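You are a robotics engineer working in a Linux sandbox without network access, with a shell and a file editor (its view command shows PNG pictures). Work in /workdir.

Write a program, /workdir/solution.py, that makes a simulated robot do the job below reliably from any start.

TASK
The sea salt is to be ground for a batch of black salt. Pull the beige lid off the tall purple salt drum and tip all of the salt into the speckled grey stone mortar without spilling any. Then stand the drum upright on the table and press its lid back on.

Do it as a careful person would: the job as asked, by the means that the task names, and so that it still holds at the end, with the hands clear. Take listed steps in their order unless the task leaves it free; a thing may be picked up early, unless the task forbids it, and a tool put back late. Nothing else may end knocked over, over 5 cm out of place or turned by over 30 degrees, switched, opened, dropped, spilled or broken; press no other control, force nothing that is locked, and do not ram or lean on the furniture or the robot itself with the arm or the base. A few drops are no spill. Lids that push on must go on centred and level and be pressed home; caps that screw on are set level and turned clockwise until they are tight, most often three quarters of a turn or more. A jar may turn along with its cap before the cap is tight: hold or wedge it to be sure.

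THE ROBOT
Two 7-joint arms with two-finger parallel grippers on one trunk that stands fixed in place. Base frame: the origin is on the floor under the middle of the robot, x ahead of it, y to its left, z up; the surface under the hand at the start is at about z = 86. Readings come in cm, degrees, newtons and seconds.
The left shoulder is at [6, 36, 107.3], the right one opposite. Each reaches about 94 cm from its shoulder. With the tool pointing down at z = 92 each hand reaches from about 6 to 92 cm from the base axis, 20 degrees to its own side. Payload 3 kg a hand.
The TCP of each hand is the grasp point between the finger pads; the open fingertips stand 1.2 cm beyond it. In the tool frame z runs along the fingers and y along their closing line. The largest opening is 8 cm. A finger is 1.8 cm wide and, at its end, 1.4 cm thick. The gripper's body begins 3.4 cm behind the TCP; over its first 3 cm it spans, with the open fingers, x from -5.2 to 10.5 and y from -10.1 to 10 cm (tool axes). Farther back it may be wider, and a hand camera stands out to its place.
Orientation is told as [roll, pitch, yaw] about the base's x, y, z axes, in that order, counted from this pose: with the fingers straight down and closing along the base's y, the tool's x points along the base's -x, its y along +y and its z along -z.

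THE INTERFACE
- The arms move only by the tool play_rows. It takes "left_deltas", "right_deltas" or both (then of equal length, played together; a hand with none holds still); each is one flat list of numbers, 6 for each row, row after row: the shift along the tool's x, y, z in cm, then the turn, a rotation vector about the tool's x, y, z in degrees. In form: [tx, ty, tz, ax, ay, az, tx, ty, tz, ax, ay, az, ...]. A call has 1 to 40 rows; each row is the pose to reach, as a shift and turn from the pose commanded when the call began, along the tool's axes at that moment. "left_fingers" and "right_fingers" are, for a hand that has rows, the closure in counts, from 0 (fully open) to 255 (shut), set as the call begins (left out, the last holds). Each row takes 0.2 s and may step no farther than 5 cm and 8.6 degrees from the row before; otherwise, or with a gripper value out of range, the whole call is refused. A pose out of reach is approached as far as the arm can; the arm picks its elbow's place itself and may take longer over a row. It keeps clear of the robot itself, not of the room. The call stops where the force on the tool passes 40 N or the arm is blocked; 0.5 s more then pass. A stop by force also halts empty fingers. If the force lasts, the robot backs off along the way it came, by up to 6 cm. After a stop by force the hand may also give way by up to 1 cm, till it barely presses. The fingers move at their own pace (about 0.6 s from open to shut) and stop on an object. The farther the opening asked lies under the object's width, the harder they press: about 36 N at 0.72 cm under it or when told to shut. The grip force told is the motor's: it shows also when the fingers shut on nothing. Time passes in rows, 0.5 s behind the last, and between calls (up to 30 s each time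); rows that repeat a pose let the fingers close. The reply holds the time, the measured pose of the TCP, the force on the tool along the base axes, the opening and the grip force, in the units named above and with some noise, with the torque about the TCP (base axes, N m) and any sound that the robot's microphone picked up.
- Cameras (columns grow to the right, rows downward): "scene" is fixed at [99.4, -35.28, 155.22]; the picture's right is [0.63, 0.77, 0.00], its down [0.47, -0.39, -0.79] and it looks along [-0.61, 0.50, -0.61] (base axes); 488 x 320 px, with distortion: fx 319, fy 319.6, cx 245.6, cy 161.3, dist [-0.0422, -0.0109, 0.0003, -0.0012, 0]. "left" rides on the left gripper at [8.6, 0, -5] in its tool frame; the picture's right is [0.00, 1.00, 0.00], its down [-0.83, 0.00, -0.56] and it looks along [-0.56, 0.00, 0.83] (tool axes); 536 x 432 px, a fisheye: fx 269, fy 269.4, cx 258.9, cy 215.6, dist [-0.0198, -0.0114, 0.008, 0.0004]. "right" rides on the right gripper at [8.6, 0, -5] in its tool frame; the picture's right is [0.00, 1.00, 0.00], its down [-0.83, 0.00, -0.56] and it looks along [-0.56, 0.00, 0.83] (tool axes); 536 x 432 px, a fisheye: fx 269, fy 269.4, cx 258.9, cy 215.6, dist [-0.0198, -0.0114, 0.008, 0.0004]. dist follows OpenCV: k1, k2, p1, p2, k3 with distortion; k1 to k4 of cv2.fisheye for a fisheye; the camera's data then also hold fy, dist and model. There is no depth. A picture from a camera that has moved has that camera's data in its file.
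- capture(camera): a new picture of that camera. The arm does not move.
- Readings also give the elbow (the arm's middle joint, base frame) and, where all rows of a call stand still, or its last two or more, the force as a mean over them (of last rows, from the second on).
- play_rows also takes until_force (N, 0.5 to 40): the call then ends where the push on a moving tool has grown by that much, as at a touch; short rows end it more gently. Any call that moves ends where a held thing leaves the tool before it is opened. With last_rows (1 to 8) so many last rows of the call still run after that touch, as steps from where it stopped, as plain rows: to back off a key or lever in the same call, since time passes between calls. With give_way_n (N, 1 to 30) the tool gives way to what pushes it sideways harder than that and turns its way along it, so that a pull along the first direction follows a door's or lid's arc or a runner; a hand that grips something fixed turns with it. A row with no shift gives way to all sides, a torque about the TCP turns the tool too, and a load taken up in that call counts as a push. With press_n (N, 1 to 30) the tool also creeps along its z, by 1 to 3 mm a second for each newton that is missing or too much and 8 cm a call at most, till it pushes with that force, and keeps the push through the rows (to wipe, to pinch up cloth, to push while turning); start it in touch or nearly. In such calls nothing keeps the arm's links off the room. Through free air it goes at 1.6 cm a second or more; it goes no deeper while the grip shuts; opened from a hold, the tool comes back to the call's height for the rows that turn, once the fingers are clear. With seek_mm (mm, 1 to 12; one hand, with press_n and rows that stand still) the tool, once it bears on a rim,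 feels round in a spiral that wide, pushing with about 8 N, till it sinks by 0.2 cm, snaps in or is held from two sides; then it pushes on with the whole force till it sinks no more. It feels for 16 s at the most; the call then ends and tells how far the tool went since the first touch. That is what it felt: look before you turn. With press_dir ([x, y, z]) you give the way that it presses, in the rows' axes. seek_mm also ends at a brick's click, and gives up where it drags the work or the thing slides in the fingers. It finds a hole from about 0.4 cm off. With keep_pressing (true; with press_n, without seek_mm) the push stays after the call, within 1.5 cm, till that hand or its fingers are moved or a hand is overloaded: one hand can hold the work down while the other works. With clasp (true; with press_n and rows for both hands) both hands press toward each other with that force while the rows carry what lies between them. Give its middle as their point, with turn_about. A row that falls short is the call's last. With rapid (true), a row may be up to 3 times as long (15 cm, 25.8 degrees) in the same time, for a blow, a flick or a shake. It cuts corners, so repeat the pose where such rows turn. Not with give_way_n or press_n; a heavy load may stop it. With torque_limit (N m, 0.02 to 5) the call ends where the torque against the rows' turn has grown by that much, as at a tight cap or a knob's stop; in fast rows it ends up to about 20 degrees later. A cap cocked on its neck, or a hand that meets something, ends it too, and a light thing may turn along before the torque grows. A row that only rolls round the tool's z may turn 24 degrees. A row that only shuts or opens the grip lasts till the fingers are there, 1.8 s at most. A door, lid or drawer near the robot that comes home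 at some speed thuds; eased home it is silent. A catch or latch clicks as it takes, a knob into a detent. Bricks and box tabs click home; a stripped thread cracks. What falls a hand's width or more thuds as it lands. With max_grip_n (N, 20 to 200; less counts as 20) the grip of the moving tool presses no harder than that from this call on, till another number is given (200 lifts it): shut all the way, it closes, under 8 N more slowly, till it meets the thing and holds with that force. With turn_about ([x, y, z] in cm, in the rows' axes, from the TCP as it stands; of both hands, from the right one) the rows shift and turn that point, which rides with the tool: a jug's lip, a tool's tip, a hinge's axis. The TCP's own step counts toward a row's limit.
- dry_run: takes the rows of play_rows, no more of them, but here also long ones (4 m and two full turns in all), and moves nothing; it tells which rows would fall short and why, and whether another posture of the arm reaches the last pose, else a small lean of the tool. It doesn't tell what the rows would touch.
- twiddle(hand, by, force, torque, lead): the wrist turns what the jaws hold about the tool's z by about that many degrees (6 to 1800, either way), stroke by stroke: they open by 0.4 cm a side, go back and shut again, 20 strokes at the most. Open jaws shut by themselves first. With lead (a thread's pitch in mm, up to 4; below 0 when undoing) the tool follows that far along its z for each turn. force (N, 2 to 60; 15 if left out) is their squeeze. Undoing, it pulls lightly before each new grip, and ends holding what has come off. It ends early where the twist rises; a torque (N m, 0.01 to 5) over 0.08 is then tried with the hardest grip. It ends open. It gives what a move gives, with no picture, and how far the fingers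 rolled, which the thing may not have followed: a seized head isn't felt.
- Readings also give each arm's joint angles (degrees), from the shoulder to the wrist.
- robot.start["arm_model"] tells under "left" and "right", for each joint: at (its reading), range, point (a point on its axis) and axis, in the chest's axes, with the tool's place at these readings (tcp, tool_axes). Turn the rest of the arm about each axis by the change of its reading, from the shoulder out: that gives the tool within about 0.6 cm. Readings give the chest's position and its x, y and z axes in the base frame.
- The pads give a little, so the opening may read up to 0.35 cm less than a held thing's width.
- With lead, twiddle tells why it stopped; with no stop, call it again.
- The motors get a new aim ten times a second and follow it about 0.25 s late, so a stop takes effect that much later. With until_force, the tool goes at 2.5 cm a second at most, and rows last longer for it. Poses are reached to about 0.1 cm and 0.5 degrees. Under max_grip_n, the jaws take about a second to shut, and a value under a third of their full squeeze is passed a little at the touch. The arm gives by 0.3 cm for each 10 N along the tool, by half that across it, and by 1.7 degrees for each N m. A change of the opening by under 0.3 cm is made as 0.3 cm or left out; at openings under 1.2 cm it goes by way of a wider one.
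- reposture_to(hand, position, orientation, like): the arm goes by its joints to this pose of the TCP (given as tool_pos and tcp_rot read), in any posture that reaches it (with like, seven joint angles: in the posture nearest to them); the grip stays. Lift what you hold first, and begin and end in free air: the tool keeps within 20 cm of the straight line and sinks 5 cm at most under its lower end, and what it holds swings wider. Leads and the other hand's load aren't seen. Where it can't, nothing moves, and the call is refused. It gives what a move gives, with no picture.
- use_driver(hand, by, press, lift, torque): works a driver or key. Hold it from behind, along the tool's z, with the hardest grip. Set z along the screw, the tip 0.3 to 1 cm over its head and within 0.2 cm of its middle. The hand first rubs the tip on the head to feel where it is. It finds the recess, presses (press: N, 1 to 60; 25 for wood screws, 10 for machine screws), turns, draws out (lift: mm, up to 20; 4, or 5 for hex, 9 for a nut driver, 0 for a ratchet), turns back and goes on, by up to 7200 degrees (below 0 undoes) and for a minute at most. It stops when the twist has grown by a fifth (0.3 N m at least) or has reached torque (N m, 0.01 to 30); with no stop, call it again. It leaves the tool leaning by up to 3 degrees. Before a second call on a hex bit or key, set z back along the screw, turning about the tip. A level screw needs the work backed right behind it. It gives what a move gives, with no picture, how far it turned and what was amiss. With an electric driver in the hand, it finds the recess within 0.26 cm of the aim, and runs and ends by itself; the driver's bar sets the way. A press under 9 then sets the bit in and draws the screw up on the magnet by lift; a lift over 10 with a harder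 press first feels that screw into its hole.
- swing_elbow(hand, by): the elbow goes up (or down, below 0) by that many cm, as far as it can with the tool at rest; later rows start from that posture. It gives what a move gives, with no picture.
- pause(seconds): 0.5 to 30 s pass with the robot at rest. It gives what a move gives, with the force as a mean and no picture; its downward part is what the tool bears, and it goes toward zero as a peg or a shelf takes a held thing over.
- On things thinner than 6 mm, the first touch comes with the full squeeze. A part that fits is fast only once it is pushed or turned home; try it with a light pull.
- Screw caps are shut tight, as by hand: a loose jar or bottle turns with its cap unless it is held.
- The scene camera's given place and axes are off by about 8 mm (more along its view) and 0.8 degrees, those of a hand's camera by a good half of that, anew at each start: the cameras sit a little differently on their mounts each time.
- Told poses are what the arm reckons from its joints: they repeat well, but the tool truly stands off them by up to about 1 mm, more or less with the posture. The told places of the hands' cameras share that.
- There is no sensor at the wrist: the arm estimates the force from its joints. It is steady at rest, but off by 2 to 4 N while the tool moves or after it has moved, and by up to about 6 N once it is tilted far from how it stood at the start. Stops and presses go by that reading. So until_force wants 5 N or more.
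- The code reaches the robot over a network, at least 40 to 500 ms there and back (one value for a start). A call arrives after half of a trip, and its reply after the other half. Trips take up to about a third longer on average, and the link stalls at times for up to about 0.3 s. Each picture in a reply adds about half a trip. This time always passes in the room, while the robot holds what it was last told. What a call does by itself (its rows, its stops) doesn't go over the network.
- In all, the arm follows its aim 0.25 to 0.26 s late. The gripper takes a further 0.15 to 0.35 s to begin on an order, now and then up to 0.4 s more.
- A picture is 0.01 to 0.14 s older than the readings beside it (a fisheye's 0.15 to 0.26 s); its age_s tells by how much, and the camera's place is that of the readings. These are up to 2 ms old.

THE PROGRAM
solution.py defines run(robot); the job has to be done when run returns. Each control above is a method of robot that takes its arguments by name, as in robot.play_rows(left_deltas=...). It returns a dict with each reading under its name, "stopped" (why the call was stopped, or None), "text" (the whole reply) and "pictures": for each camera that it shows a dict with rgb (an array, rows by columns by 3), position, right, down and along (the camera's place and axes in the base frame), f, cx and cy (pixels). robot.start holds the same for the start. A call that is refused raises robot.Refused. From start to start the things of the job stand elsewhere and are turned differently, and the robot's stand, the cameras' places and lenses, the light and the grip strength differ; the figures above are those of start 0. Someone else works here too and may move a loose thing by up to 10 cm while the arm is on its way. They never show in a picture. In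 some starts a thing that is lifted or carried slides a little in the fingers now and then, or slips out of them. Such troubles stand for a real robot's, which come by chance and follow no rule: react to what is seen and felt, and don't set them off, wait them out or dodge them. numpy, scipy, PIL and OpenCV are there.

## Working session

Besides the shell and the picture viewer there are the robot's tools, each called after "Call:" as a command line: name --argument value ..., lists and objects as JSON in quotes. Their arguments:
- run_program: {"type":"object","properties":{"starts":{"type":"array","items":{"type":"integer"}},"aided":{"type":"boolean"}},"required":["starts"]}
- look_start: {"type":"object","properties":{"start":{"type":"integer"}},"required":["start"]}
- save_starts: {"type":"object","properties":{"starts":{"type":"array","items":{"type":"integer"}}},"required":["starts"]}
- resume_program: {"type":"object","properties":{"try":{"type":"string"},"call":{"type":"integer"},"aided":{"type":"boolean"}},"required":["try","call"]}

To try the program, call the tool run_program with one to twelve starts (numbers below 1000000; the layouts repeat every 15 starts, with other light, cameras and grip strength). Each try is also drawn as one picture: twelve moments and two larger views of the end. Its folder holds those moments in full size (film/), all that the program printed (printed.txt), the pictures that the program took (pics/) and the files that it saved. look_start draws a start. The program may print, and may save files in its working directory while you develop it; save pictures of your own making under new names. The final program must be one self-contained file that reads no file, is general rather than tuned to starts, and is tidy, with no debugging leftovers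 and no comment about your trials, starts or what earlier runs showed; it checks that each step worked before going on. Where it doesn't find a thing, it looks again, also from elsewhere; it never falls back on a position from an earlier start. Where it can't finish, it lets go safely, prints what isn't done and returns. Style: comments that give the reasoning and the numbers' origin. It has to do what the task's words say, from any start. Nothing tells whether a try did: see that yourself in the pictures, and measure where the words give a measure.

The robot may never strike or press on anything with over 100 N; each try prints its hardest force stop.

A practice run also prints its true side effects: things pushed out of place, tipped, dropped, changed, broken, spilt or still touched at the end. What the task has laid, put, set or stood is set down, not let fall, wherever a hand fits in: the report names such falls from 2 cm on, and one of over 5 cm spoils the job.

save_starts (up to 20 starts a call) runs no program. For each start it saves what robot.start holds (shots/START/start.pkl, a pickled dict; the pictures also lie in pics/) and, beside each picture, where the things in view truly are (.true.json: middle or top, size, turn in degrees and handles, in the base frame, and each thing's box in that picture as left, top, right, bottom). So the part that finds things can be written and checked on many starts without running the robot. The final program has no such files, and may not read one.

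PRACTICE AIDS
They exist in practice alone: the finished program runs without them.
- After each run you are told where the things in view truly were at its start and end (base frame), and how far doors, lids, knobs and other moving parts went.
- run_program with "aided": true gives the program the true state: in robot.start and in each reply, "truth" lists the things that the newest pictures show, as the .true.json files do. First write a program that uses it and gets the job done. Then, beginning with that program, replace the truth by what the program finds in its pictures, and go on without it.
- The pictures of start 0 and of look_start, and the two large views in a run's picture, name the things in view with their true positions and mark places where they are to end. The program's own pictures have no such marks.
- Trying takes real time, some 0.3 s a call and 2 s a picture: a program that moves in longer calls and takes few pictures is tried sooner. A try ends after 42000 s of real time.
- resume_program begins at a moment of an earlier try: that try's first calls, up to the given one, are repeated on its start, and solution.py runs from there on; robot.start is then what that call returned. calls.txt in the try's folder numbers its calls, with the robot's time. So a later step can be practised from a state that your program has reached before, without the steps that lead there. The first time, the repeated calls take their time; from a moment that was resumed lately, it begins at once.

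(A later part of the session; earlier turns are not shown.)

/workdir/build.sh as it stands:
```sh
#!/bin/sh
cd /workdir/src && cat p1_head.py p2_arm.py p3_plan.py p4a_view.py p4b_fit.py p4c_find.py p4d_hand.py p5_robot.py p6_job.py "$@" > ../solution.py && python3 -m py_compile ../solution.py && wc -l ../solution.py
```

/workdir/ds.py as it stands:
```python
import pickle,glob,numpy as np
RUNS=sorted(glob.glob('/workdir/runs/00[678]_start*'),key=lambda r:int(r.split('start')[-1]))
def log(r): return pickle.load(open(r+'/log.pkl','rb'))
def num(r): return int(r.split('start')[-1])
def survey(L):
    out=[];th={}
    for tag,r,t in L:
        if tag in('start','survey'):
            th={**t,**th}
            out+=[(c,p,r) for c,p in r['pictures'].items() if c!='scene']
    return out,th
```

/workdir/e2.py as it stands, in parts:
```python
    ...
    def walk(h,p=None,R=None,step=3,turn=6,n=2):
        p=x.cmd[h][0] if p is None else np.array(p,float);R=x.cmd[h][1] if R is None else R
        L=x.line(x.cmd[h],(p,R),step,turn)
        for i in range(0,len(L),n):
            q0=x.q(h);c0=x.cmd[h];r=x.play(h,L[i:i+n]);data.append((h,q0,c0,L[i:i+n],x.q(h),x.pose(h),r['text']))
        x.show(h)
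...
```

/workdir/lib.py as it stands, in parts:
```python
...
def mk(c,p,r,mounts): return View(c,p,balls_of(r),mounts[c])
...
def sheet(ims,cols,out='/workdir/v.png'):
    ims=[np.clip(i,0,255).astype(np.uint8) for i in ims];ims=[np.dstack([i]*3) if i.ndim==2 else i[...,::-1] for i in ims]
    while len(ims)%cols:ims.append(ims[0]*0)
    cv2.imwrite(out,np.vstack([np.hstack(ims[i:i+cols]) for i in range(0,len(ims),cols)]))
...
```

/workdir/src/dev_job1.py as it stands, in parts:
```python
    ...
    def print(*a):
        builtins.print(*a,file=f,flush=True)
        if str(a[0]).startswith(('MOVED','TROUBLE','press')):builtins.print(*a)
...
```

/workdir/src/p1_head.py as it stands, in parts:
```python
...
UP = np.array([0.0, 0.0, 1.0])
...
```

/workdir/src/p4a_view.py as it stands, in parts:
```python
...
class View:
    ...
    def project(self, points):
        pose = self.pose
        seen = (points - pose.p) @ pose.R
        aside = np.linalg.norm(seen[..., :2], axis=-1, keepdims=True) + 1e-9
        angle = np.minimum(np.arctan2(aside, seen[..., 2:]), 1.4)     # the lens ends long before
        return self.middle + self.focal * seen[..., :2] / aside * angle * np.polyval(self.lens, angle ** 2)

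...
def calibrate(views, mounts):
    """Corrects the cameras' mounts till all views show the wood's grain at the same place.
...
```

Call:
run_program --starts '[74,77,80,83,84,85,87,88,89,90,91,92]' --aided true

```text
start 74: the program ran to its end; ended at 233 s after 131 calls; force stops 0; side effects: none; picture: runs/026_start74/film.png
truly, at the start (base frame, cm): salt drum middle [63.4, -1.3, 92.8], turned -29.0 degrees; mortar middle [67.1, 33.6, 90.5], turned -28.0 degrees; oak table top [76.2, -8.6, 86.0], turned -89.0 degrees; cauldron handle middle [80.5, -18.8, 99.3], turned to -0.0 degrees (shut 0.0, open 207.0); cauldron lid middle [84.6, -22.5, 104.0], turned -78.0 degrees; salt drum lid middle [63.4, -1.3, 99.6], turned -29.0 degrees; iron cauldron middle [84.6, -22.5, 94.3], turned -132.0 degrees; tablespoon middle [85.3, -11.3, 86.9], turned -158.0 degrees
truly, at the end (base frame, cm): salt drum middle [58.3, 1.6, 92.8], turned -30.0 degrees; mortar middle [67.1, 33.6, 90.5], turned -28.0 degrees; oak table top [76.2, -8.6, 86.0], turned -89.0 degrees; salt drum lid middle [58.3, 1.6, 99.6], turned -28.0 degrees; cauldron handle middle [80.5, -18.8, 99.3], turned to -0.0 degrees (shut 0.0, open 207.0); cauldron lid middle [84.6, -22.5, 104.0], turned -78.0 degrees; iron cauldron middle [84.6, -22.5, 94.3], turned -132.0 degrees; tablespoon middle [85.3, -11.3, 86.9], turned -158.0 degrees; charcoal tub lid middle [99.2, -16.9, 94.3], turned -112.0 degrees; charcoal tub middle [99.2, -16.9, 90.2], turned -112.0 degrees
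truly, parts that move: cauldron handle turns from 0 (shut) to 207 (open) degrees: -0 at the start, -0 to -0 on the way, -0 at the end; grinder head turns from 0 (shut) to 360 (open) degrees: 0 at the start, 0 to 0 on the way, 0 at the end
The salt is in the mortar, and the drum stands shut.

start 77: the program ran to its end; ended at 219 s after 129 calls; force stops 0; side effects: none; picture: runs/026_start77/film.png
truly, at the start (base frame, cm): salt drum middle [59.6, -4.2, 92.8], turned 75.0 degrees; mortar middle [71.7, 19.6, 90.5], turned 140.0 degrees; oak table top [71.2, -8.6, 86.0], turned -89.0 degrees; salt drum lid middle [59.6, -4.2, 99.6], turned 75.0 degrees; cauldron handle middle [75.5, -18.8, 99.3], turned to -0.0 degrees (shut 0.0, open 207.0); cauldron lid middle [79.6, -22.5, 104.0], turned -78.0 degrees; iron cauldron middle [79.6, -22.5, 94.3], turned -132.0 degrees
truly, at the end (base frame, cm): salt drum middle [55.6, -2.0, 92.8], turned 49.0 degrees; mortar middle [71.7, 19.6, 90.5], turned 140.0 degrees; oak table top [71.2, -8.6, 86.0], turned -89.0 degrees; salt drum lid middle [55.6, -2.0, 99.6], turned 54.0 degrees; cauldron handle middle [75.5, -18.8, 99.3], turned to -0.0 degrees (shut 0.0, open 207.0); cauldron lid middle [79.6, -22.5, 104.0], turned -78.0 degrees; iron cauldron middle [79.6, -22.5, 94.3], turned -132.0 degrees; tablespoon middle [80.3, -11.3, 86.9], turned -158.0 degrees; charcoal tub lid middle [94.2, -16.9, 94.3], turned -112.0 degrees; charcoal tub middle [94.2, -16.9, 90.2], turned -112.0 degrees
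truly, parts that move: cauldron handle turns from 0 (shut) to 207 (open) degrees: -0 at the start, -0 to -0 on the way, -0 at the end; grinder head turns from 0 (shut) to 360 (open) degrees: 0 at the start, 0 to 0 on the way, 0 at the end
The salt is in the mortar, and the drum stands shut.

start 80: the program ran to its end; ended at 216 s after 126 calls; force stops 0; side effects: none; picture: runs/026_start80/film.png
truly, at the start (base frame, cm): salt drum middle [85.7, 4.4, 92.8], turned -87.0 degrees; mortar middle [60.3, 24.8, 90.5], turned -140.0 degrees; oak table top [76.2, -3.6, 86.0], turned -89.0 degrees; cauldron handle middle [80.5, -13.8, 99.3], turned to -0.0 degrees (shut 0.0, open 207.0); cauldron lid middle [84.6, -17.5, 104.0], turned -78.0 degrees
truly, at the end (base frame, cm): salt drum middle [52.0, -1.9, 92.8], turned -88.0 degrees; mortar middle [60.3, 24.8, 90.5], turned -140.0 degrees; oak table top [76.2, -3.6, 86.0], turned -89.0 degrees; salt drum lid middle [52.0, -1.9, 99.6], turned -88.0 degrees; cauldron handle middle [80.5, -13.8, 99.3], turned to -0.0 degrees (shut 0.0, open 207.0); cauldron lid middle [84.6, -17.5, 104.0], turned -78.0 degrees; iron cauldron middle [84.6, -17.5, 94.3], turned -132.0 degrees; tablespoon middle [85.3, -6.2, 86.9], turned -158.0 degrees
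truly, parts that move: cauldron handle turns from 0 (shut) to 207 (open) degrees: -0 at the start, -0 to -0 on the way, -0 at the end; grinder head turns from 0 (shut) to 360 (open) degrees: 0 at the start, 0 to 0 on the way, 0 at the end
The salt is in the mortar, and the drum stands shut.

start 83: the program ran to its end; ended at 229 s after 124 calls; force stops 0; side effects: none; picture: runs/026_start83/film.png
truly, at the start (base frame, cm): salt drum middle [72.9, 6.7, 92.8], turned 61.0 degrees; mortar middle [56.4, 22.9, 90.5], turned -94.0 degrees; oak table top [81.2, -3.6, 86.0], turned -89.0 degrees; salt drum lid middle [72.9, 6.7, 99.6], turned 61.0 degrees; cauldron handle middle [85.5, -13.8, 99.3], turned to -0.0 degrees (shut 0.0, open 207.0); cauldron lid middle [89.6, -17.5, 104.0], turned -78.0 degrees
truly, at the end (base frame, cm): salt drum middle [60.9, -17.0, 92.8], turned 61.0 degrees; mortar middle [56.4, 22.9, 90.5], turned -94.0 degrees; oak table top [81.2, -3.6, 86.0], turned -89.0 degrees; salt drum lid middle [60.9, -17.0, 99.6], turned 64.0 degrees; cauldron lid middle [89.6, -17.5, 104.0], turned -78.0 degrees; cauldron handle middle [85.5, -13.8, 99.3], turned to -0.0 degrees (shut 0.0, open 207.0); iron cauldron middle [89.6, -17.5, 94.3], turned -132.0 degrees; tablespoon middle [90.3, -6.3, 86.9], turned -158.0 degrees; black salt jar lid middle [73.7, -63.8, 94.2], turned -100.0 degrees; black salt jar middle [73.7, -63.8, 90.2], turned -100.0 degrees
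truly, parts that move: cauldron handle turns from 0 (shut) to 207 (open) degrees: -0 at the start, -0 to -0 on the way, -0 at the end; grinder head turns from 0 (shut) to 360 (open) degrees: 0 at the start, 0 to 0 on the way, 0 at the end
The salt is in the mortar, and the drum stands shut.

start 84: the program ran to its end; ended at 200 s after 127 calls; force stops 0; side effects: none; picture: runs/026_start84/film.png
truly, at the start (base frame, cm): salt drum middle [66.7, 11.0, 92.8], turned -172.0 degrees; mortar middle [78.3, 39.2, 90.5], turned -33.0 degrees; oak table top [81.2, -8.6, 86.0], turned -89.0 degrees; salt drum lid middle [66.7, 11.0, 99.6], turned -172.0 degrees; cauldron handle middle [85.5, -18.8, 99.3], turned to -0.0 degrees (shut 0.0, open 207.0); cauldron lid middle [89.6, -22.5, 104.0], turned -78.0 degrees
truly, at the end (base frame, cm): salt drum middle [60.8, 19.1, 92.8], turned -169.0 degrees; mortar middle [78.3, 39.2, 90.5], turned -33.0 degrees; oak table top [81.2, -8.6, 86.0], turned -89.0 degrees; salt drum lid middle [60.8, 19.1, 99.6], turned -171.0 degrees; cauldron handle middle [85.5, -18.8, 99.3], turned to -0.0 degrees (shut 0.0, open 207.0); cauldron lid middle [89.6, -22.5, 104.0], turned -78.0 degrees; tablespoon middle [90.3, -11.2, 86.9], turned -158.0 degrees; iron cauldron middle [89.6, -22.5, 94.3], turned -132.0 degrees
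truly, parts that move: cauldron handle turns from 0 (shut) to 207 (open) degrees: -0 at the start, -0 to -0 on the way, -0 at the end; grinder head turns from 0 (shut) to 360 (open) degrees: 0 at the start, 0 to 0 on the way, 0 at the end
The salt is in the mortar, and the drum stands shut.

start 85: the program ran to its end; ended at 203 s after 132 calls; force stops 0; side effects: none; picture: runs/026_start85/film.png
truly, at the start (base frame, cm): salt drum middle [62.9, -10.5, 92.8], turned 31.0 degrees; mortar middle [71.7, 17.7, 90.5], turned -41.0 degrees; oak table top [76.2, -8.6, 86.0], turned -89.0 degrees; salt drum lid middle [62.9, -10.5, 99.6], turned 31.0 degrees; cauldron handle middle [80.5, -18.8, 99.3], turned to -0.0 degrees (shut 0.0, open 207.0); cauldron lid middle [84.6, -22.5, 104.0], turned -78.0 degrees; iron cauldron middle [84.6, -22.5, 94.3], turned -132.0 degrees
truly, at the end (base frame, cm): salt drum middle [54.8, -1.9, 92.8], turned 5.0 degrees; mortar middle [71.7, 17.7, 90.5], turned -41.0 degrees; oak table top [76.2, -8.6, 86.0], turned -89.0 degrees; salt drum lid middle [54.8, -1.9, 99.6], turned 5.0 degrees; cauldron handle middle [80.5, -18.8, 99.3], turned to -0.0 degrees (shut 0.0, open 207.0); cauldron lid middle [84.6, -22.5, 104.0], turned -78.0 degrees; iron cauldron middle [84.6, -22.5, 94.3], turned -132.0 degrees; tablespoon middle [85.3, -11.3, 86.9], turned -158.0 degrees; charcoal tub lid middle [99.2, -16.9, 94.3], turned -112.0 degrees; charcoal tub middle [99.2, -16.9, 90.2], turned -112.0 degrees
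truly, parts that move: cauldron handle turns from 0 (shut) to 207 (open) degrees: -0 at the start, -0 to -0 on the way, -0 at the end; grinder head turns from 0 (shut) to 360 (open) degrees: 0 at the start, 0 to 0 on the way, 0 at the end
The salt is in the mortar, and the drum stands shut.

start 87: the program ran to its end; ended at 213 s after 129 calls; force stops 0; side effects: none; picture: runs/026_start87/film.png
truly, at the start (base frame, cm): salt drum middle [83.7, 2.4, 92.8], turned 72.0 degrees; mortar middle [52.2, 12.7, 90.5], turned 120.0 degrees; oak table top [71.2, -13.6, 86.0], turned -89.0 degrees; cauldron handle middle [75.5, -23.8, 99.3], turned to -0.0 degrees (shut 0.0, open 207.0); cauldron lid middle [79.6, -27.5, 104.0], turned -78.0 degrees; iron cauldron middle [79.6, -27.5, 94.3], turned -132.0 degrees
truly, at the end (base frame, cm): salt drum middle [64.6, 25.2, 92.8], turned 77.0 degrees; mortar middle [52.2, 12.7, 90.5], turned 120.0 degrees; oak table top [71.2, -13.6, 86.0], turned -89.0 degrees; salt drum lid middle [64.6, 25.2, 99.6], turned 80.0 degrees; grinder head middle [96.5, 15.4, 97.6], turned to 0.0 degrees (shut 0.0, open 360.0); teaspoon middle [93.9, 28.8, 89.7], turned -106.0 degrees; cauldron handle middle [75.5, -23.8, 99.3], turned to -0.0 degrees (shut 0.0, open 207.0); glass ramekin middle [92.7, 25.2, 87.9], turned -90.0 degrees; pepper grinder middle [96.5, 15.4, 91.0], turned -102.0 degrees; tablespoon middle [80.3, -16.3, 86.9], turned -158.0 degrees; cauldron lid middle [79.6, -27.5, 104.0], turned -78.0 degrees; grinder cap middle [95.3, 4.0, 86.5], turned -90.0 degrees; olive oil bottle middle [80.6, 68.3, 99.8], turned 30.0 degrees; iron cauldron middle [79.6, -27.5, 94.3], turned -132.0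 degrees; clove oil cap middle [88.9, 63.4, 91.4], turned -70.0 degrees; clove oil bottle middle [88.9, 63.4, 89.0], turned -70.0 degrees
truly, parts that move: cauldron handle turns from 0 (shut) to 207 (open) degrees: -0 at the start, -0 to -0 on the way, -0 at the end; grinder head turns from 0 (shut) to 360 (open) degrees: 0 at the start, 0 to 0 on the way, 0 at the end
The salt is in the mortar, and the drum stands shut.

start 88: the program ran to its end; ended at 220 s after 127 calls; force stops 0; side effects: none; picture: runs/026_start88/film.png
truly, at the start (base frame, cm): salt drum middle [88.4, 15.8, 92.8], turned 157.0 degrees; mortar middle [61.0, 21.0, 90.5], turned 77.0 degrees; oak table top [76.2, -8.6, 86.0], turned -89.0 degrees; cauldron handle middle [80.5, -18.8, 99.3], turned to -0.0 degrees (shut 0.0, open 207.0); cauldron lid middle [84.6, -22.5, 104.0], turned -78.0 degrees
truly, at the end (base frame, cm): salt drum middle [45.0, 27.7, 92.8], turned 105.0 degrees; mortar middle [61.0, 21.0, 90.5], turned 77.0 degrees; oak table top [76.2, -8.6, 86.0], turned -89.0 degrees; salt drum lid middle [45.0, 27.7, 99.6], turned 105.0 degrees
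truly, parts that move: cauldron handle turns from 0 (shut) to 207 (open) degrees: -0 at the start, -0 to -0 on the way, -0 at the end; grinder head turns from 0 (shut) to 360 (open) degrees: 0 at the start, 0 to 0 on the way, 0 at the end
The salt is in the mortar, and the drum stands shut.

start 89: the program ran to its end; ended at 223 s after 132 calls; force stops 0; side effects: none; picture: runs/026_start89/film.png
truly, at the start (base frame, cm): salt drum middle [63.4, -1.3, 92.8], turned -29.0 degrees; mortar middle [67.1, 33.6, 90.5], turned -28.0 degrees; oak table top [76.2, -8.6, 86.0], turned -89.0 degrees; salt drum lid middle [63.4, -1.3, 99.6], turned -29.0 degrees; cauldron handle middle [80.5, -18.8, 99.3], turned to -0.0 degrees (shut 0.0, open 207.0); cauldron lid middle [84.6, -22.5, 104.0], turned -78.0 degrees; iron cauldron middle [84.6, -22.5, 94.3], turned -132.0 degrees
truly, at the end (base frame, cm): salt drum middle [57.9, 1.1, 92.8], turned -32.0 degrees; mortar middle [67.1, 33.6, 90.5], turned -28.0 degrees; oak table top [76.2, -8.6, 86.0], turned -89.0 degrees; salt drum lid middle [57.9, 1.1, 99.6], turned -29.0 degrees; cauldron handle middle [80.5, -18.8, 99.3], turned to -0.0 degrees (shut 0.0, open 207.0); cauldron lid middle [84.6, -22.5, 104.0], turned -78.0 degrees; iron cauldron middle [84.6, -22.5, 94.3], turned -132.0 degrees; tablespoon middle [85.3, -11.2, 86.9], turned -158.0 degrees; charcoal tub lid middle [99.2, -16.9, 94.3], turned -112.0 degrees; charcoal tub middle [99.2, -16.9, 90.2], turned -112.0 degrees
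truly, parts that move: cauldron handle turns from 0 (shut) to 207 (open) degrees: -0 at the start, -0 to -0 on the way, -0 at the end; grinder head turns from 0 (shut) to 360 (open) degrees: 0 at the start, 0 to 0 on the way, 0 at the end
The salt is in the mortar, and the drum stands shut.

start 90: the program ran to its end; ended at 233 s after 132 calls; force stops 0; side effects: none; picture: runs/026_start90/film.png
truly, at the start (base frame, cm): salt drum middle [60.8, 11.5, 92.8], turned -99.0 degrees; mortar middle [57.4, 27.7, 90.5], turned -119.0 degrees; oak table top [71.2, -13.6, 86.0], turned -89.0 degrees; salt drum lid middle [60.8, 11.5, 99.6], turned -99.0 degrees; cauldron handle middle [75.5, -23.8, 99.3], turned to -0.0 degrees (shut 0.0, open 207.0); cauldron lid middle [79.6, -27.5, 104.0], turned -78.0 degrees
truly, at the end (base frame, cm): salt drum middle [51.8, -1.9, 92.8], turned -93.0 degrees; mortar middle [57.4, 27.7, 90.5], turned -119.0 degrees; oak table top [71.2, -13.6, 86.0], turned -89.0 degrees; salt drum lid middle [51.8, -1.9, 99.6], turned -96.0 degrees; cauldron handle middle [75.5, -23.8, 99.3], turned to -0.0 degrees (shut 0.0, open 207.0); cauldron lid middle [79.6, -27.5, 104.0], turned -78.0 degrees; iron cauldron middle [79.6, -27.5, 94.3], turned -132.0 degrees; tablespoon middle [80.3, -16.3, 86.9], turned -158.0 degrees; charcoal tub lid middle [94.2, -21.9, 94.3], turned -112.0 degrees; charcoal tub middle [94.2, -21.9, 90.2], turned -112.0 degrees
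truly, parts that move: cauldron handle turns from 0 (shut) to 207 (open) degrees: -0 at the start, -0 to -0 on the way, -0 at the end; grinder head turns from 0 (shut) to 360 (open) degrees: 0 at the start, 0 to 0 on the way, 0 at the end
The salt is in the mortar, and the drum stands shut.

start 91: the program ran to its end; ended at 203 s after 132 calls; force stops 0; side effects: none; picture: runs/026_start91/film.png
truly, at the start (base frame, cm): salt drum middle [69.3, 22.1, 92.8], turned 171.0 degrees; mortar middle [60.3, -0.4, 90.5], turned 174.0 degrees; oak table top [71.2, -8.6, 86.0], turned -89.0 degrees; salt drum lid middle [69.3, 22.1, 99.6], turned 171.0 degrees; cauldron handle middle [75.5, -18.8, 99.3], turned to -0.0 degrees (shut 0.0, open 207.0); cauldron lid middle [79.6, -22.5, 104.0], turned -78.0 degrees; iron cauldron middle [79.6, -22.5, 94.3], turned -132.0 degrees; tablespoon middle [80.3, -11.2, 86.9], turned -158.0 degrees
truly, at the end (base frame, cm): salt drum middle [60.9, 25.3, 92.8], turned 167.0 degrees; mortar middle [60.3, -0.4, 90.5], turned 174.0 degrees; oak table top [71.2, -8.6, 86.0], turned -89.0 degrees; salt drum lid middle [60.9, 25.3, 99.6], turned 168.0 degrees; cauldron handle middle [75.5, -18.8, 99.3], turned to -0.0 degrees (shut 0.0, open 207.0); grinder head middle [96.5, 20.4, 97.6], turned to 0.0 degrees (shut 0.0, open 360.0); cauldron lid middle [79.6, -22.5, 104.0], turned -78.0 degrees; tablespoon middle [80.3, -11.2, 86.9], turned -158.0 degrees; pepper grinder middle [96.5, 20.4, 91.0], turned -102.0 degrees; grinder cap middle [95.3, 9.0, 86.5], turned -90.0 degrees; iron cauldron middle [79.6, -22.5, 94.3], turned -132.0 degrees; teaspoon middle [93.9, 33.8, 89.7], turned -106.0 degrees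; glass ramekin middle [92.7, 30.2, 87.9], turned -90.0 degrees; charcoal tub lid middle [94.2, -16.9, 94.3], turned -112.0 degrees; charcoal tub middle [94.2, -16.9, 90.2], turned -112.0 degrees
truly, parts that move: cauldron handle turns from 0 (shut) to 207 (open) degrees: -0 at the start, -0 to -0 on the way, -0 at the end; grinder head turns from 0 (shut) to 360 (open) degrees: 0 at the start, 0 to 0 on the way, 0 at the end
The salt is in the mortar, and the drum stands shut.

start 92: the program ran to its end; ended at 220 s after 127 calls; force stops 0; side effects: none; picture: runs/026_start92/film.png
truly, at the start (base frame, cm): salt drum middle [59.6, -4.2, 92.8], turned 75.0 degrees; mortar middle [71.7, 19.6, 90.5], turned 140.0 degrees; oak table top [71.2, -8.6, 86.0], turned -89.0 degrees; cauldron lid middle [79.6, -22.5, 104.0], turned -78.0 degrees; salt drum lid middle [59.6, -4.2, 99.6], turned 75.0 degrees; cauldron handle middle [75.5, -18.8, 99.3], turned to -0.0 degrees (shut 0.0, open 207.0); iron cauldron middle [79.6, -22.5, 94.3], turned -132.0 degrees
truly, at the end (base frame, cm): salt drum middle [54.8, -2.2, 92.8], turned 74.0 degrees; mortar middle [71.7, 19.6, 90.5], turned 140.0 degrees; oak table top [71.2, -8.6, 86.0], turned -89.0 degrees; salt drum lid middle [54.8, -2.2, 99.6], turned 75.0 degrees; cauldron handle middle [75.5, -18.8, 99.3], turned to -0.0 degrees (shut 0.0, open 207.0); cauldron lid middle [79.6, -22.5, 104.0], turned -78.0 degrees; iron cauldron middle [79.6, -22.5, 94.3], turned -132.0 degrees; tablespoon middle [80.3, -11.3, 86.9], turned -158.0 degrees; charcoal tub lid middle [94.2, -16.9, 94.3], turned -112.0 degrees; charcoal tub middle [94.2, -16.9, 90.2], turned -112.0 degrees
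truly, parts that move: cauldron handle turns from 0 (shut) to 207 (open) degrees: -0 at the start, -0 to -0 on the way, -0 at the end; grinder head turns from 0 (shut) to 360 (open) degrees: 0 at the start, 0 to 0 on the way, 0 at the end
The salt is in the mortar, and the drum stands shut.
```

```bash
cd /workdir && python3 st.py 026 025; sed -n 9p runs/026_start88/detail.txt | cut -c1-420; cat fake.py
```

```text
72 drum [] lid 0.1 0 fit 0.67 grip 0.58 lid [0.711] mort 0.572 0.0 salt [0.0, 0.0] snap ['11.5']
73 drum [] lid 0.1 0 fit 0.66 grip 0.62 lid [0.666] mort 0.542 0.0 salt [0.0, 0.0] snap ['15.2']
74 drum [0.7] lid 0.1 0 fit 0.65 grip 0.60 lid [0.693] mort 0.0 0.0 salt [0.0, 0.0] snap ['13.1']
74 drum [] lid -1.0 0 fit 0.71 grip 0.65 lid [] mort 0.15 0.0 salt [] snap []
75 drum [] lid 0.1 0 fit 0.54 grip 0.54 lid [0.65] mort 0.461 0.0 salt [0.0, 0.0] snap ['']
76 drum [] lid 0.1 1 fit 0.60 grip 0.58 lid [0.853] mort 0.574 0.583 salt [0.0, 0.0] snap ['18.5']
77 drum [0.5] lid 0.2 0 fit 0.71 grip 0.67 lid [0.782] mort 0.575 0.829 salt [0.0, 0.0] snap ['16.4']
77 drum [] lid -1.0 0 fit 0.75 grip 0.68 lid [] mort 0.586 0.923 salt [] snap []
78 drum [0.6] lid 0.1 0 fit 0.69 grip 0.67 lid [0.719] mort 0.729 0.672 salt [0.0, 0.0] snap ['21.5']
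79 drum [] lid 0.1 0 fit 0.57 grip 0.49 lid [0.605] mort 0.386 0.611 salt [0.0, 0.0] snap ['']
80 drum [] lid 0.1 0 fit 0.67 grip 0.54 lid [0.681] mort 0.55 0.0 salt [0.0, 0.0] snap ['19.6']
80 drum [] lid -1.0 0 fit 0.68 grip 0.59 lid [] mort 0.603 0.0 salt [] snap []
81 drum [] lid 0.1 1 fit 0.62 grip 0.59 lid [0.65] mort 0.5 0.509 salt [0.0, 0.0] snap ['14.9']
82 drum [] lid 0.1 1 fit 0.67 grip 0.64 lid [0.653] mort 0.705 0.525 salt [0.0, 0.0] snap ['17.4']
83 drum [] lid 0.1 0 fit 0.57 grip 0.49 lid [0.676] mort 0.044 0.0 salt [0.004, 0.001] snap ['11.3']
84 drum [] lid 0.1 1 fit 0.65 grip 0.60 lid [0.692] mort 0.456 0.0 salt [0.001, 0.0] snap ['']
85 drum [] lid 0.1 0 fit 0.61 grip 0.57 lid [0.746] mort 0.336 0.0 salt [0.0, 0.0] snap ['12.2']
86 drum [] lid 0.1 0 fit 0.64 grip 0.59 lid [0.675] mort 0.278 0.0 salt [0.0, 0.0] snap ['5.5']
87 drum [] lid 0.1 0 fit 0.71 grip 0.65 lid [0.705] mort 0.541 0.0 salt [0.002, 0.002] snap ['13.9']
88 drum [] lid 0.1 0 fit 0.63 grip 0.56 lid [0.775] mort 0.543 0.62 salt [0.0, 0.0] snap ['14.9']
89 drum [3.5] lid 0.1 0 fit 0.67 grip 0.60 lid [0.745] mort 0.2 0.0 salt [0.0, 0.0] snap ['20.6']
90 drum [0.6, 1.4] lid 0.1 0 fit 0.67 grip 0.64 lid [0.688] mort 0.471 0.0 salt [0.0, 0.0] snap ['']
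91 drum [0.7] lid 0.1 1 fit 0.62 grip 0.59 lid [0.844] mort 0.574 0.522 salt [0.0, 0.0] snap ['13.7']
92 drum [0.6] lid 0.1 1 fit 0.61 grip 0.58 lid [0.675] mort 0.524 0.728 salt [0.0, 0.004] snap ['11.8']
  24.6 do_round/take_drum/fetch_drum plan_fetch 0.4s (0.875 left P[-9.14 -0.    1.79]r[-135.85   -0.   -118.09] -55.000 [ 46.69  50.38 -63.33  94.41 133.41  81.44  67.6 ] ([46. 28.] -80.000 P[-8.   -0.    0.25]r[-127.28   -0.   -127.28] [-77.73  -6.19  43.91 146.45  73.02 107.71  34.44] [ 68.02   4.89 -27.55 109.1   40.44  54.17 100.16]) -105.000 11.500)
"""Kinematic stand-in: runs the real Job with the seeing replaced by truth plus noise."""
from lib import *
exec(compile(open('/workdir/src/p6_job.py').read(),'p6_job.py','exec'))
import io,contextlib
class Fake:
    class Refused(Exception): pass
    def __init__(s,w,rng):
        s.cl,s.table,s.D,s.M=w;s.rng=rng;s.q={};s.gap={'left':8.,'right':8.};s.cmd={};s.rel=None;s.holder=None;s.lid=False;s.worst=(9,'');s.room=(99,'');s.step=(0,'');s.n=0
        for h,y in(('left',rng.uniform(15,37)),('right',-rng.uniform(10,30))):
            p=Pose(np.array([rng.uniform(44,62),y,rng.uniform(122,133)]),TOOL_AT_REST);q=postures(h,p);s.q[h]=q[np.argmin(np.abs(q[:,2])+np.abs(q[:,4]))];s.cmd[h]=p
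        s.drum=upright(s.D);s.start=s.reply();s.start['pictures']={'left':None,'right':None};s.moves=[]
    def reply(s,stopped=None,text=''):
        r={'stopped':stopped,'text':text,'t':0}
        for h in HANDS:
            p=tool_pose(h,s.q[h])
            with warnings.catch_warnings():
                warnings.simplefilter('ignore');r[h+'_tcp_rot']=Rotation.from_matrix(p.R@TOOL_AT_REST).as_euler('xyz',degrees=True)
            r[h+'_tool_pos']=p.p;r[h+'_joint angles']=s.q[h];r[h+'_contact_force']=np.zeros(3);r[h+'_finger_gap']=s.gap[h]
        return r
    def check(s,h,path,swing=False):
        f=sys._getframe(2);n=[]
        while f: n.append(f.f_code.co_name);f=f.f_back
        tag=h+':'+'/'.join(x for x in n[::-1] if x not in('<module>','run','one','move','play','call','take_drum','empty_drum','do_round'))
        room=Room(s.cl,[(s.M,MORTAR_RADIUS,9)]);B=arm_balls(h,path)
        g=room.gap(B,BALL_RADII).min()
        if swing or not any(x in tag for x in('lid','peek','withdraw','regrasp','lift_drum','stand_drum','pour','shut')): g=min(g,room.with_arm(other(h),s.q[other(h)],s.lid and h=='left').gap(B,BALL_RADII).min())
        else: g=min(g,1.5+room.with_arm(other(h),s.q[other(h)]).gap(B,BALL_RADII).min())
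        if swing and s.holder!=h: g=min(g,room.with_drum(s.drum.p[:2]).gap(B,BALL_RADII).min())
        if s.holder==h:
            T=tool_pose(h,path);g=min(g,room.gap(T.p[:,None]+drum_outline(s.rel)@inverse(T.R),0.,table=False).min())
        s.worst=min(s.worst,(round(g,1),tag));s.room=min(s.room,(round(joint_room(path).min()),tag))
        if not swing: s.step=max(s.step,(round(np.abs(np.diff(np.vstack([s.q[h],path]),axis=0)).max()),tag))
    def pause(s,seconds): return s.reply()
    def reposture_to(s,hand,position,orientation,like):
        p=Pose(np.array(position),Rotation.from_euler('xyz',orientation,degrees=True).as_matrix()@TOOL_AT_REST)
        q=follow(hand,(np.array(like)+s.rng.normal(0,1.5,7))[None],[p,p])[0][0,-1];s.check(hand,np.linspace(s.q[hand],q,12),True);s.q[hand]=q;s.cmd[hand]=p;s.n+=1;return s.reply()
    def play_rows(s,until_force=None,**k):
        h='left' if 'left_deltas' in k else 'right';rows=np.reshape(k[h+'_deltas'],(-1,6));b=s.cmd[h];text='';stopped=None
        d=np.diff(np.vstack([np.zeros(6),rows])[:,:3],axis=0);assert np.linalg.norm(d,axis=1).max()<=5 and len(rows)<=40
        poses=[Pose(b.p+b.R@r[:3],b.R@from_turn(r[3:])) for r in rows]
        assert max(np.linalg.norm(to_turn(x.R.T@y.R)) for x,y in zip([b]+poses,poses))<=8.6
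        f=k.get(h+'_fingers')
        if f==0:
            s.gap[h]=8.
            if s.holder==h: s.holder=None;s.drum=upright(s.drum.p)
            if h=='right': s.lid=False
        elif f:
            s.gap[h]=6.4
            if s.holder is None: s.holder=h;T=tool_pose(h,s.q[h]);s.rel=in_hand(T,Pose(s.drum.p,about_z(heading_of(T.R))))
            else: s.lid=True
        if until_force and s.holder==h:
            for i,p in enumerate(poses):
                if held(p,s.rel).p[2]<86: poses=poses[:i]+[raised(p,s.rel,0)];stopped='as was asked';break
        path=follow(h,s.q[h][None],poses)[0][0];s.check(h,path);s.q[h]=path[-1];s.cmd[h]=poses[-1]
        if s.holder==h: s.drum=held(poses[-1],s.rel)
        if h=='right' and s.lid and poses[-1].p[2]<lid_pose(s.D,0).p[2]-.1: text='heard: snap'
        return s.reply(stopped,text)
class FJob(Job):
    def view(j,h,p,a=0): return None
    def look(j,h,at_lid=0): return None
    def noise(j,k=.15): return j.body.robot.rng.normal(0,k,2)
    def find_drum(j,views):
        d=j.body.robot.drum.p[:2]+j.noise(.12)
        if apart(d,j.drum)>IN_PLACE: raise Trouble('drum moved')
        j.drum=d
    def find_mortar(j,views): return j.body.robot.M+j.noise()
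    def check_grip(j):
        j.grip=j.body.robot.rel;j.grip=Pose(j.grip.p*[1,0,1],j.grip.R)
        class V: depth=np.zeros(1)
        return V
G=globals()
def one(w,seed,verbose=False):
    r=Fake(w,np.random.default_rng(seed))
    G.update(calibrate=lambda *a:0,map_table=lambda *a:(r.cl,r.table),outline_mask=lambda *a:0,salt_share=lambda *a:0.,
      fit=lambda p,*a:(upright(r.drum.p),1.),measure_lid=lambda v,t,g:(g,1.),has_lid=lambda *a:True,locate=lambda v,l,e,**k:Sighting((r.drum.p[:2] if l is drum_likeness else r.M)+r.rng.normal(0,.15,2),1,1),Job=FJob)
    o=io.StringIO();t=time.time()
    with contextlib.redirect_stdout(o): run(r)
    return r,o.getvalue().replace('The salt is in the mortar, and the drum stands shut.','OK').replace('\n',' '),time.time()-t
if __name__=='__main__':
    maps=pickle.load(open(sys.argv[3] if len(sys.argv)>3 else 'maps.pkl','rb'));part,disp=int(sys.argv[1]),int(sys.argv[2])
    for i,(n,(cl,table,D,M,*_)) in enumerate(maps.items()):
        if i%2!=part: continue
        rng=np.random.default_rng(n+1000*disp)
        while disp:
            d=rng.uniform(4,10)*level(rng.uniform(0,360))[:2];D2,M2=(D+d,M) if rng.random()<.6 else (D,M+d)
            if apart(D2,M2)>12 and Room(cl).gap(on_table(D2,3)[None],3.3,table=False)>1 and Room(cl).gap(on_table(M2,3)[None],6.7,table=False)>1 and inside(table,D2)>6 and inside(table,M2)>8: D,M=D2,M2;break
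        r,o,t=one((cl,table,D,M),n);print(n,D.round(),M.round(),f'{t:.0f}s',o,r.n,'|',*r.worst,'|',*r.room,'|',*r.step,flush=True)
```

View /workdir/runs/026_start88/film.png

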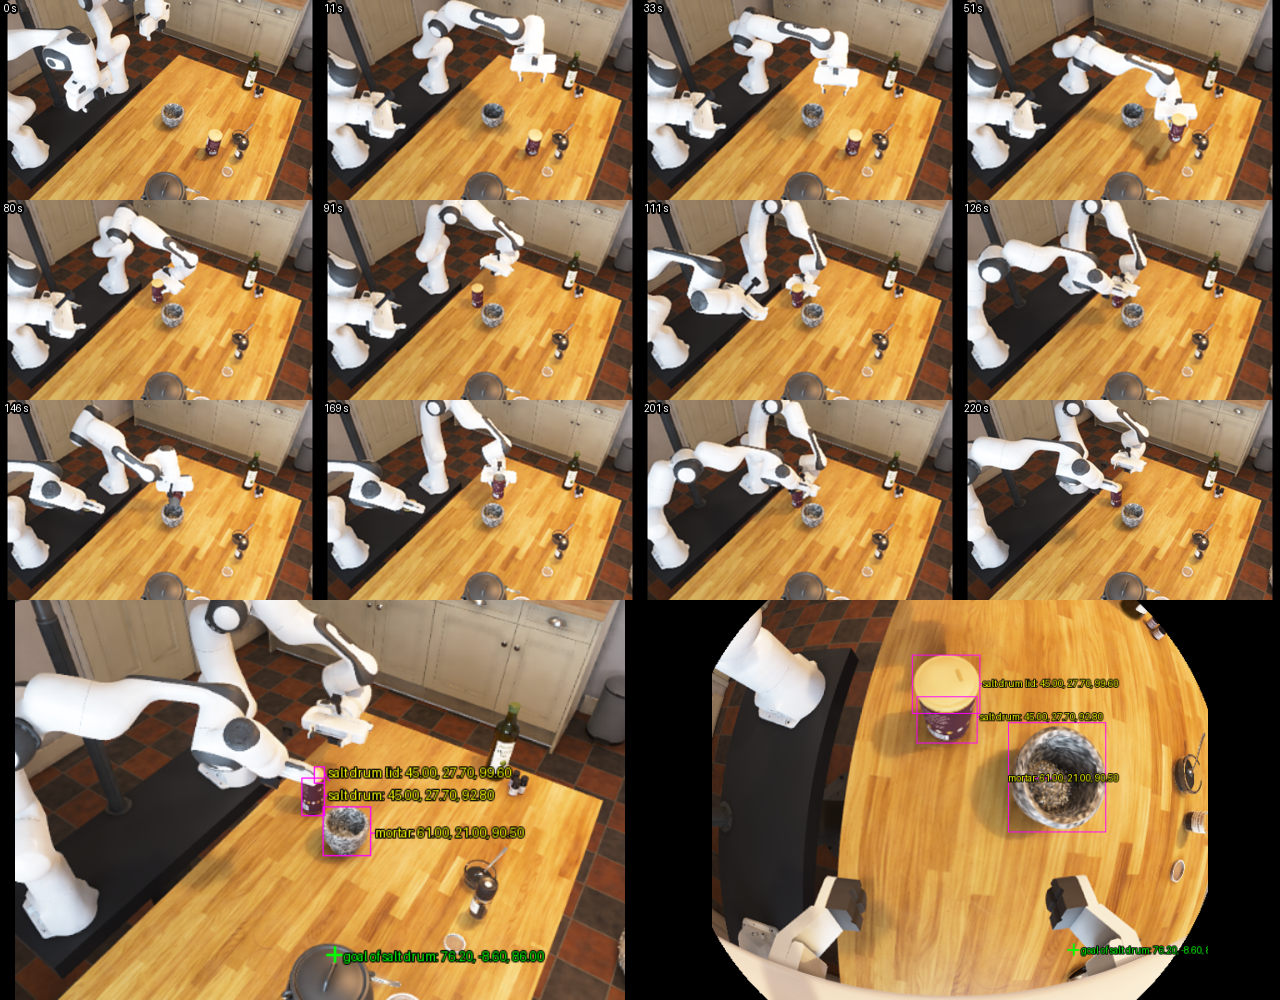

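```bash
cd /workdir && cat > c36.py <<'E'
from lib import *
ims=[]
for run in sys.argv[1:]:
    L=log(run);m={'left':np.zeros(6),'right':np.zeros(6)};calibrate([mk(c,p,r,m) for g,r,t in L[:5] for c,p in r['pictures'].items() if c!='scene'],m)
    for g,r,t in L:
        if g.endswith('peek'):
            v=mk('right',r['pictures']['right'],r,m);c=np.array(t['salt drum']['centre']);u=v.project(c-6.6*UP).round().astype(int)
            im=r['pictures']['right']['rgb'][max(u[1]-60,0):max(u[1]-60,0)+120,u[0]-60:u[0]+60].astype(float)
            ims.append(cv2.resize(255*(im/255)**.6,(300,300),interpolation=cv2.INTER_CUBIC))
sheet(ims,6 if len(ims)>=6 else 3)
E
python3 c36.py runs/026_start83 runs/026_start92 runs/026_start87 runs/026_start88
```

```text
(no output)
```

View /workdir/v.png

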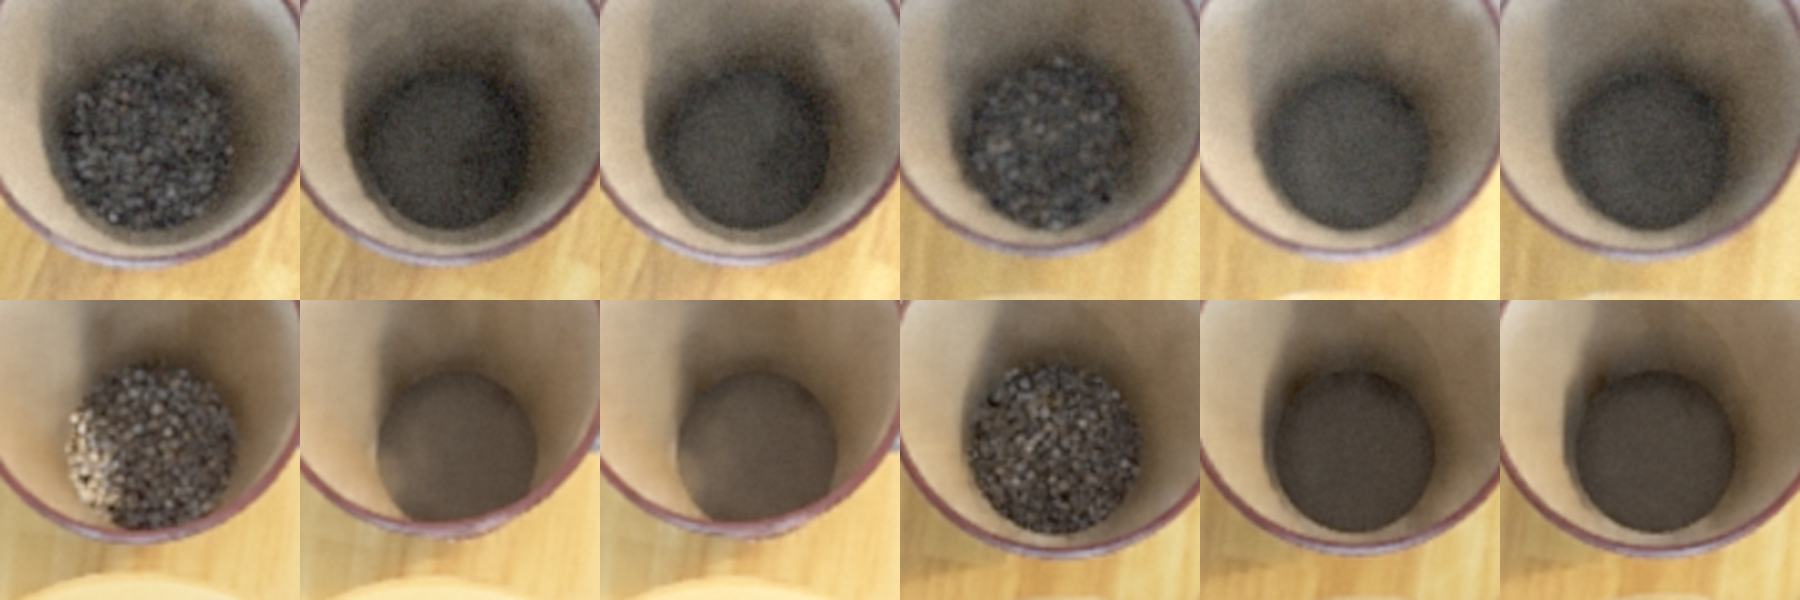

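```bash
cd /workdir && ./build.sh && cp solution.py solution_v3.py && (for d in 1 2; do OMP_NUM_THREADS=1 python3 fake.py 0 $d; done > o0.txt 2>&1 & for d in 1 2; do OMP_NUM_THREADS=1 python3 fake.py 1 $d; done > o1.txt 2>&1; wait); cat o0.txt o1.txt | cut -c1-250
```

```text
1644 ../solution.py
0 [55.  7.] [57. 28.] 4s OK  27 | 1.5 left:pour | 18 left:pour | 10 left:withdraw
2 [60. -4.] [68. 25.] 3s OK  23 | 1.5 left:pour | 13 left:grasp/feel_along | 8 left:fetch_drum/grasp/feel_along
4 [98. 13.] [81. 35.] 9s Trouble: no hand has room to take the drum. Trouble: no hand has room to take the drum. Trouble: no hand has room to take the drum. Trouble: no hand has room to take the drum. Trouble: no hand has room to take the drum. Troub
6 [64. -7.] [70. 19.] 2s OK  26 | 1.5 left:pour | 14 left:grasp | 7 left:fetch_drum/feel_along
8 [75.  2.] [56. 23.] 3s OK  19 | 1.5 left:pour | 18 left:pour | 7 left:withdraw
11 [82. 15.] [59. 24.] 4s OK  23 | 1.1 left:fetch_drum/grasp | 13 left:regrasp/set_fingers | 8 left:withdraw
13 [88. 16.] [69. 25.] 3s OK  28 | 1.5 left:pour | 19 left:grasp | 7 left:withdraw
15 [61. 12.] [53. 24.] 2s OK  25 | 0.8 left:fetch_drum/grasp | 18 left:withdraw | 14 left:withdraw
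17 [60. -4.] [76. 11.] 2s OK  24 | 1.5 left:pour | 22 left:survey/swing_to/swing/swing | 7 left:fetch_drum/withdraw
19 [91. 13.] [81. 35.] 2s OK  29 | 1.5 left:pour | 18 right:survey/swing/swing | 9 left:fetch_drum/feel_along
21 [69. -4.] [75. 22.] 2s OK  25 | 1.4 left:pour | 22 left:survey/swing_to/swing/swing | 7 left:stand_drum
23 [73.  7.] [61. 20.] 4s OK  28 | 1.6 left:fetch_drum/grasp | 14 left:grasp | 6 left:stand_drum
27 [80.  1.] [52. 13.] 2s OK  22 | 1.2 left:fetch_drum/grasp | 18 right:shut_drum/press_lid | 8 right:withdraw
0 [57.  5.] [57. 28.] 3s OK  28 | 1.5 left:pour | 20 left:pour | 11 left:withdraw
2 [60. -4.] [81. 17.] 2s OK  21 | 1.5 left:pour | 18 right:survey/swing/swing | 8 left:fetch_drum/grasp/feel_along
4 [87.  7.] [81. 35.] 2s OK  22 | 1.5 left:pour | 18 right:survey/swing/swing | 9 left:fetch_drum/feel_along
6 [61. -7.] [70. 19.] 3s OK  25 | 1.5 left:pour | 15 left:grasp | 7 left:fetch_drum/withdraw
8 [73.  7.] [53. 14.] 2s Trouble: there is no place on the table from which the arms can pour. Trouble: there is no place on the table from which the arms can pour. Trouble: there is no place on the table from which the arms can pour. Trouble: there 
11 [87. 17.] [59. 32.] 2s OK  26 | 1.6 left:pour | 13 left:grasp/feel_along | 7 left:withdraw
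13 [88. 21.] [61. 21.] 3s OK  30 | 1.4 left:fetch_drum/feel_along | 13 left:regrasp | 8 left:withdraw
15 [61. 12.] [59. 35.] 3s OK  27 | 1.4 left:pour | 17 left:grasp/feel_along | 10 left:fetch_drum/feel_along
17 [60. -4.] [62. 18.] 3s OK  28 | 1.6 left:pour | 12 left:regrasp/set_fingers | 7 left:fetch_drum/withdraw
19 [91. 12.] [81. 35.] 2s OK  29 | 1.5 left:pour | 18 right:survey/swing/swing | 10 left:fetch_drum/feel_along
21 [65. -8.] [70. 19.] 3s OK  25 | 1.6 left:pour | 15 left:grasp | 6 left:fetch_drum/withdraw
23 [74. 11.] [56. 23.] 2s OK  21 | 1.5 left:pour | 17 left:pour | 7 left:withdraw
27 [81.  5.] [52. 13.] 2s OK  20 | 1.5 left:fetch_drum/grasp | 18 right:shut_drum/press_lid | 8 right:withdraw
1 [77. 23.] [60. -0.] 2s OK  27 | 1.6 left:pour | 18 right:shut_drum/press_lid | 14 right:pour
3 [72.  5.] [44.  6.] 2s OK  18 | 1.5 left:pour | 19 left:pour | 7 left:stand_drum
5 [86.  4.] [64. 18.] 3s OK  28 | 1.6 left:pour | 14 left:grasp | 8 left:fetch_drum/feel_along
7 [86. 10.] [71.  6.] 3s OK  28 | 1.6 left:pour | 18 right:survey/swing/swing | 10 left:fetch_drum/feel_along
10 [ 63. -10.] [67. 17.] 2s OK  19 | 1.6 left:pour | 14 left:pour | 10 left:withdraw
12 [83. -6.] [52. 13.] 2s OK  26 | 1.5 left:pour | 17 right:take_lid/pull_lid | 9 left:fetch_drum/feel_along
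14 [63. -1.] [61. 30.] 3s OK  20 | 1.1 right:peek | 14 left:pour/lift_drum | 9 left:withdraw
16 [64. 24.] [60. -0.] 2s OK  20 | 1.0 left:pour | 21 right:survey/swing/swing | 10 right:pour
18 [72.  0.] [37.  8.] 2s OK  19 | 1.3 right:peek | 15 left:pour | 6 left:fetch_drum/withdraw
20 [84. 12.] [60. 25.] 4s OK  20 | 1.6 left:pour | 14 left:grasp | 8 left:withdraw
22 [86. 10.] [61.  9.] 2s OK  21 | 1.5 left:pour | 9 left:pour | 8 left:fetch_drum/feel_along
24 [66. 17.] [78. 39.] 2s OK  20 | 1.6 left:pour | 22 left:survey/swing_to/swing/swing | 6 left:pour
29 [67. -9.] [67. 34.] 2s OK  20 | 1.5 left:pour | 14 left:pour | 8 left:fetch_drum/withdraw
1 [71. 28.] [60. -0.] 2s OK  26 | 1.5 left:pour | 19 right:shut_drum/press_lid | 15 right:pour
3 [72.  0.] [48.  2.] 2s OK  19 | 1.1 left:pour | 19 left:pour | 6 left:withdraw
5 [86.  4.] [52. 26.] 2s OK  20 | 1.3 right:take_lid/pull_lid | 22 left:survey/swing_to/swing/swing | 6 left:withdraw
7 [86. 10.] [67. 17.] 3s OK  29 | 1.5 left:pour | 14 left:grasp | 9 left:withdraw
10 [ 58. -13.] [72. 18.] 1s OK  17 | 1.5 left:pour | 22 left:survey/swing_to/swing/swing | 5 left:withdraw
12 [78.  5.] [52. 13.] 2s OK  19 | 1.5 left:pour | 18 right:shut_drum/press_lid | 8 right:withdraw
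14 [ 61. -11.] [67. 34.] 2s OK  24 | 1.5 left:pour | 18 left:pour | 8 left:fetch_drum/withdraw
16 [64. 30.] [60. -0.] 3s OK  21 | 1.3 left:pour | 21 right:survey/swing/swing | 10 right:pour
18 [72.  0.] [47. 13.] 2s OK  21 | 1.6 left:pour | 18 right:survey/swing/swing | 6 left:stand_drum/lower_drum
20 [86.  4.] [54. 24.] 2s OK  18 | 1.4 left:pour | 18 left:pour/lift_drum | 7 left:stand_drum
22 [86. 10.] [74. 13.] 3s OK  27 | 1.5 left:pour | 19 left:pour | 9 left:withdraw
24 [68. 19.] [78. 39.] 2s OK  19 | 1.6 left:pour | 22 left:survey/swing_to/swing/swing | 8 left:fetch_drum/withdraw
29 [72.  1.] [67. 34.] 3s OK  22 | 1.5 left:pour | 17 left:pour | 7 left:withdraw
```

```bash
cd /workdir && python3 - <<'E'
import ast,re,collections
s=open('solution_v3.py').read();t=ast.parse(s)
use=collections.Counter([n.id for n in ast.walk(t) if isinstance(n,ast.Name) and isinstance(n.ctx,ast.Load)]+[n.attr for n in ast.walk(t) if isinstance(n,ast.Attribute) and isinstance(n.ctx,ast.Load)])
for n in ast.walk(t):
    if isinstance(n,(ast.FunctionDef,ast.ClassDef)) and not use[n.name] and not n.name.startswith('__'): print('unused def',n.name)
    if isinstance(n,ast.FunctionDef):
        loads={x.id for x in ast.walk(n) if isinstance(x,ast.Name) and isinstance(x.ctx,ast.Load)}
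        for x in {x.id for x in ast.walk(n) if isinstance(x,ast.Name) and isinstance(x.ctx,ast.Store)}|{a.arg for a in n.args.args}:
            if x not in loads and x not in('_','self'): print('unused local',n.name,x)
    if isinstance(n,ast.Attribute) and isinstance(n.ctx,ast.Store) and not use[n.attr]: print('unused attr',n.attr)
for n in t.body:
    if isinstance(n,ast.Assign):
        for x in ast.walk(n):
            if isinstance(x,ast.Name) and isinstance(x.ctx,ast.Store) and not use[x.id]: print('unused global',x.id)
L=s.splitlines();print(len(L),[(i+1,len(l)) for i,l in enumerate(L) if len(l)>120])
print([ (i+1,l.strip()) for i,l in enumerate(L) if re.search(r'#.*\b(start|starts|trial|run|runs|tried|earlier)\b',l)])
E
```

```text
unused def pick
unused def run
1644 [(27, 122), (338, 121), (370, 134), (418, 130), (444, 122), (527, 122), (584, 122), (681, 122), (742, 125), (791, 126), (793, 133), (896, 137), (920, 124), (931, 123), (1249, 127), (1642, 127)]
[(116, '# The right arm, with the link lengths and ranges of robot.start["arm_model"].  The left'), (436, '# The lip is in its place long before the salt can begin to run.')]
```

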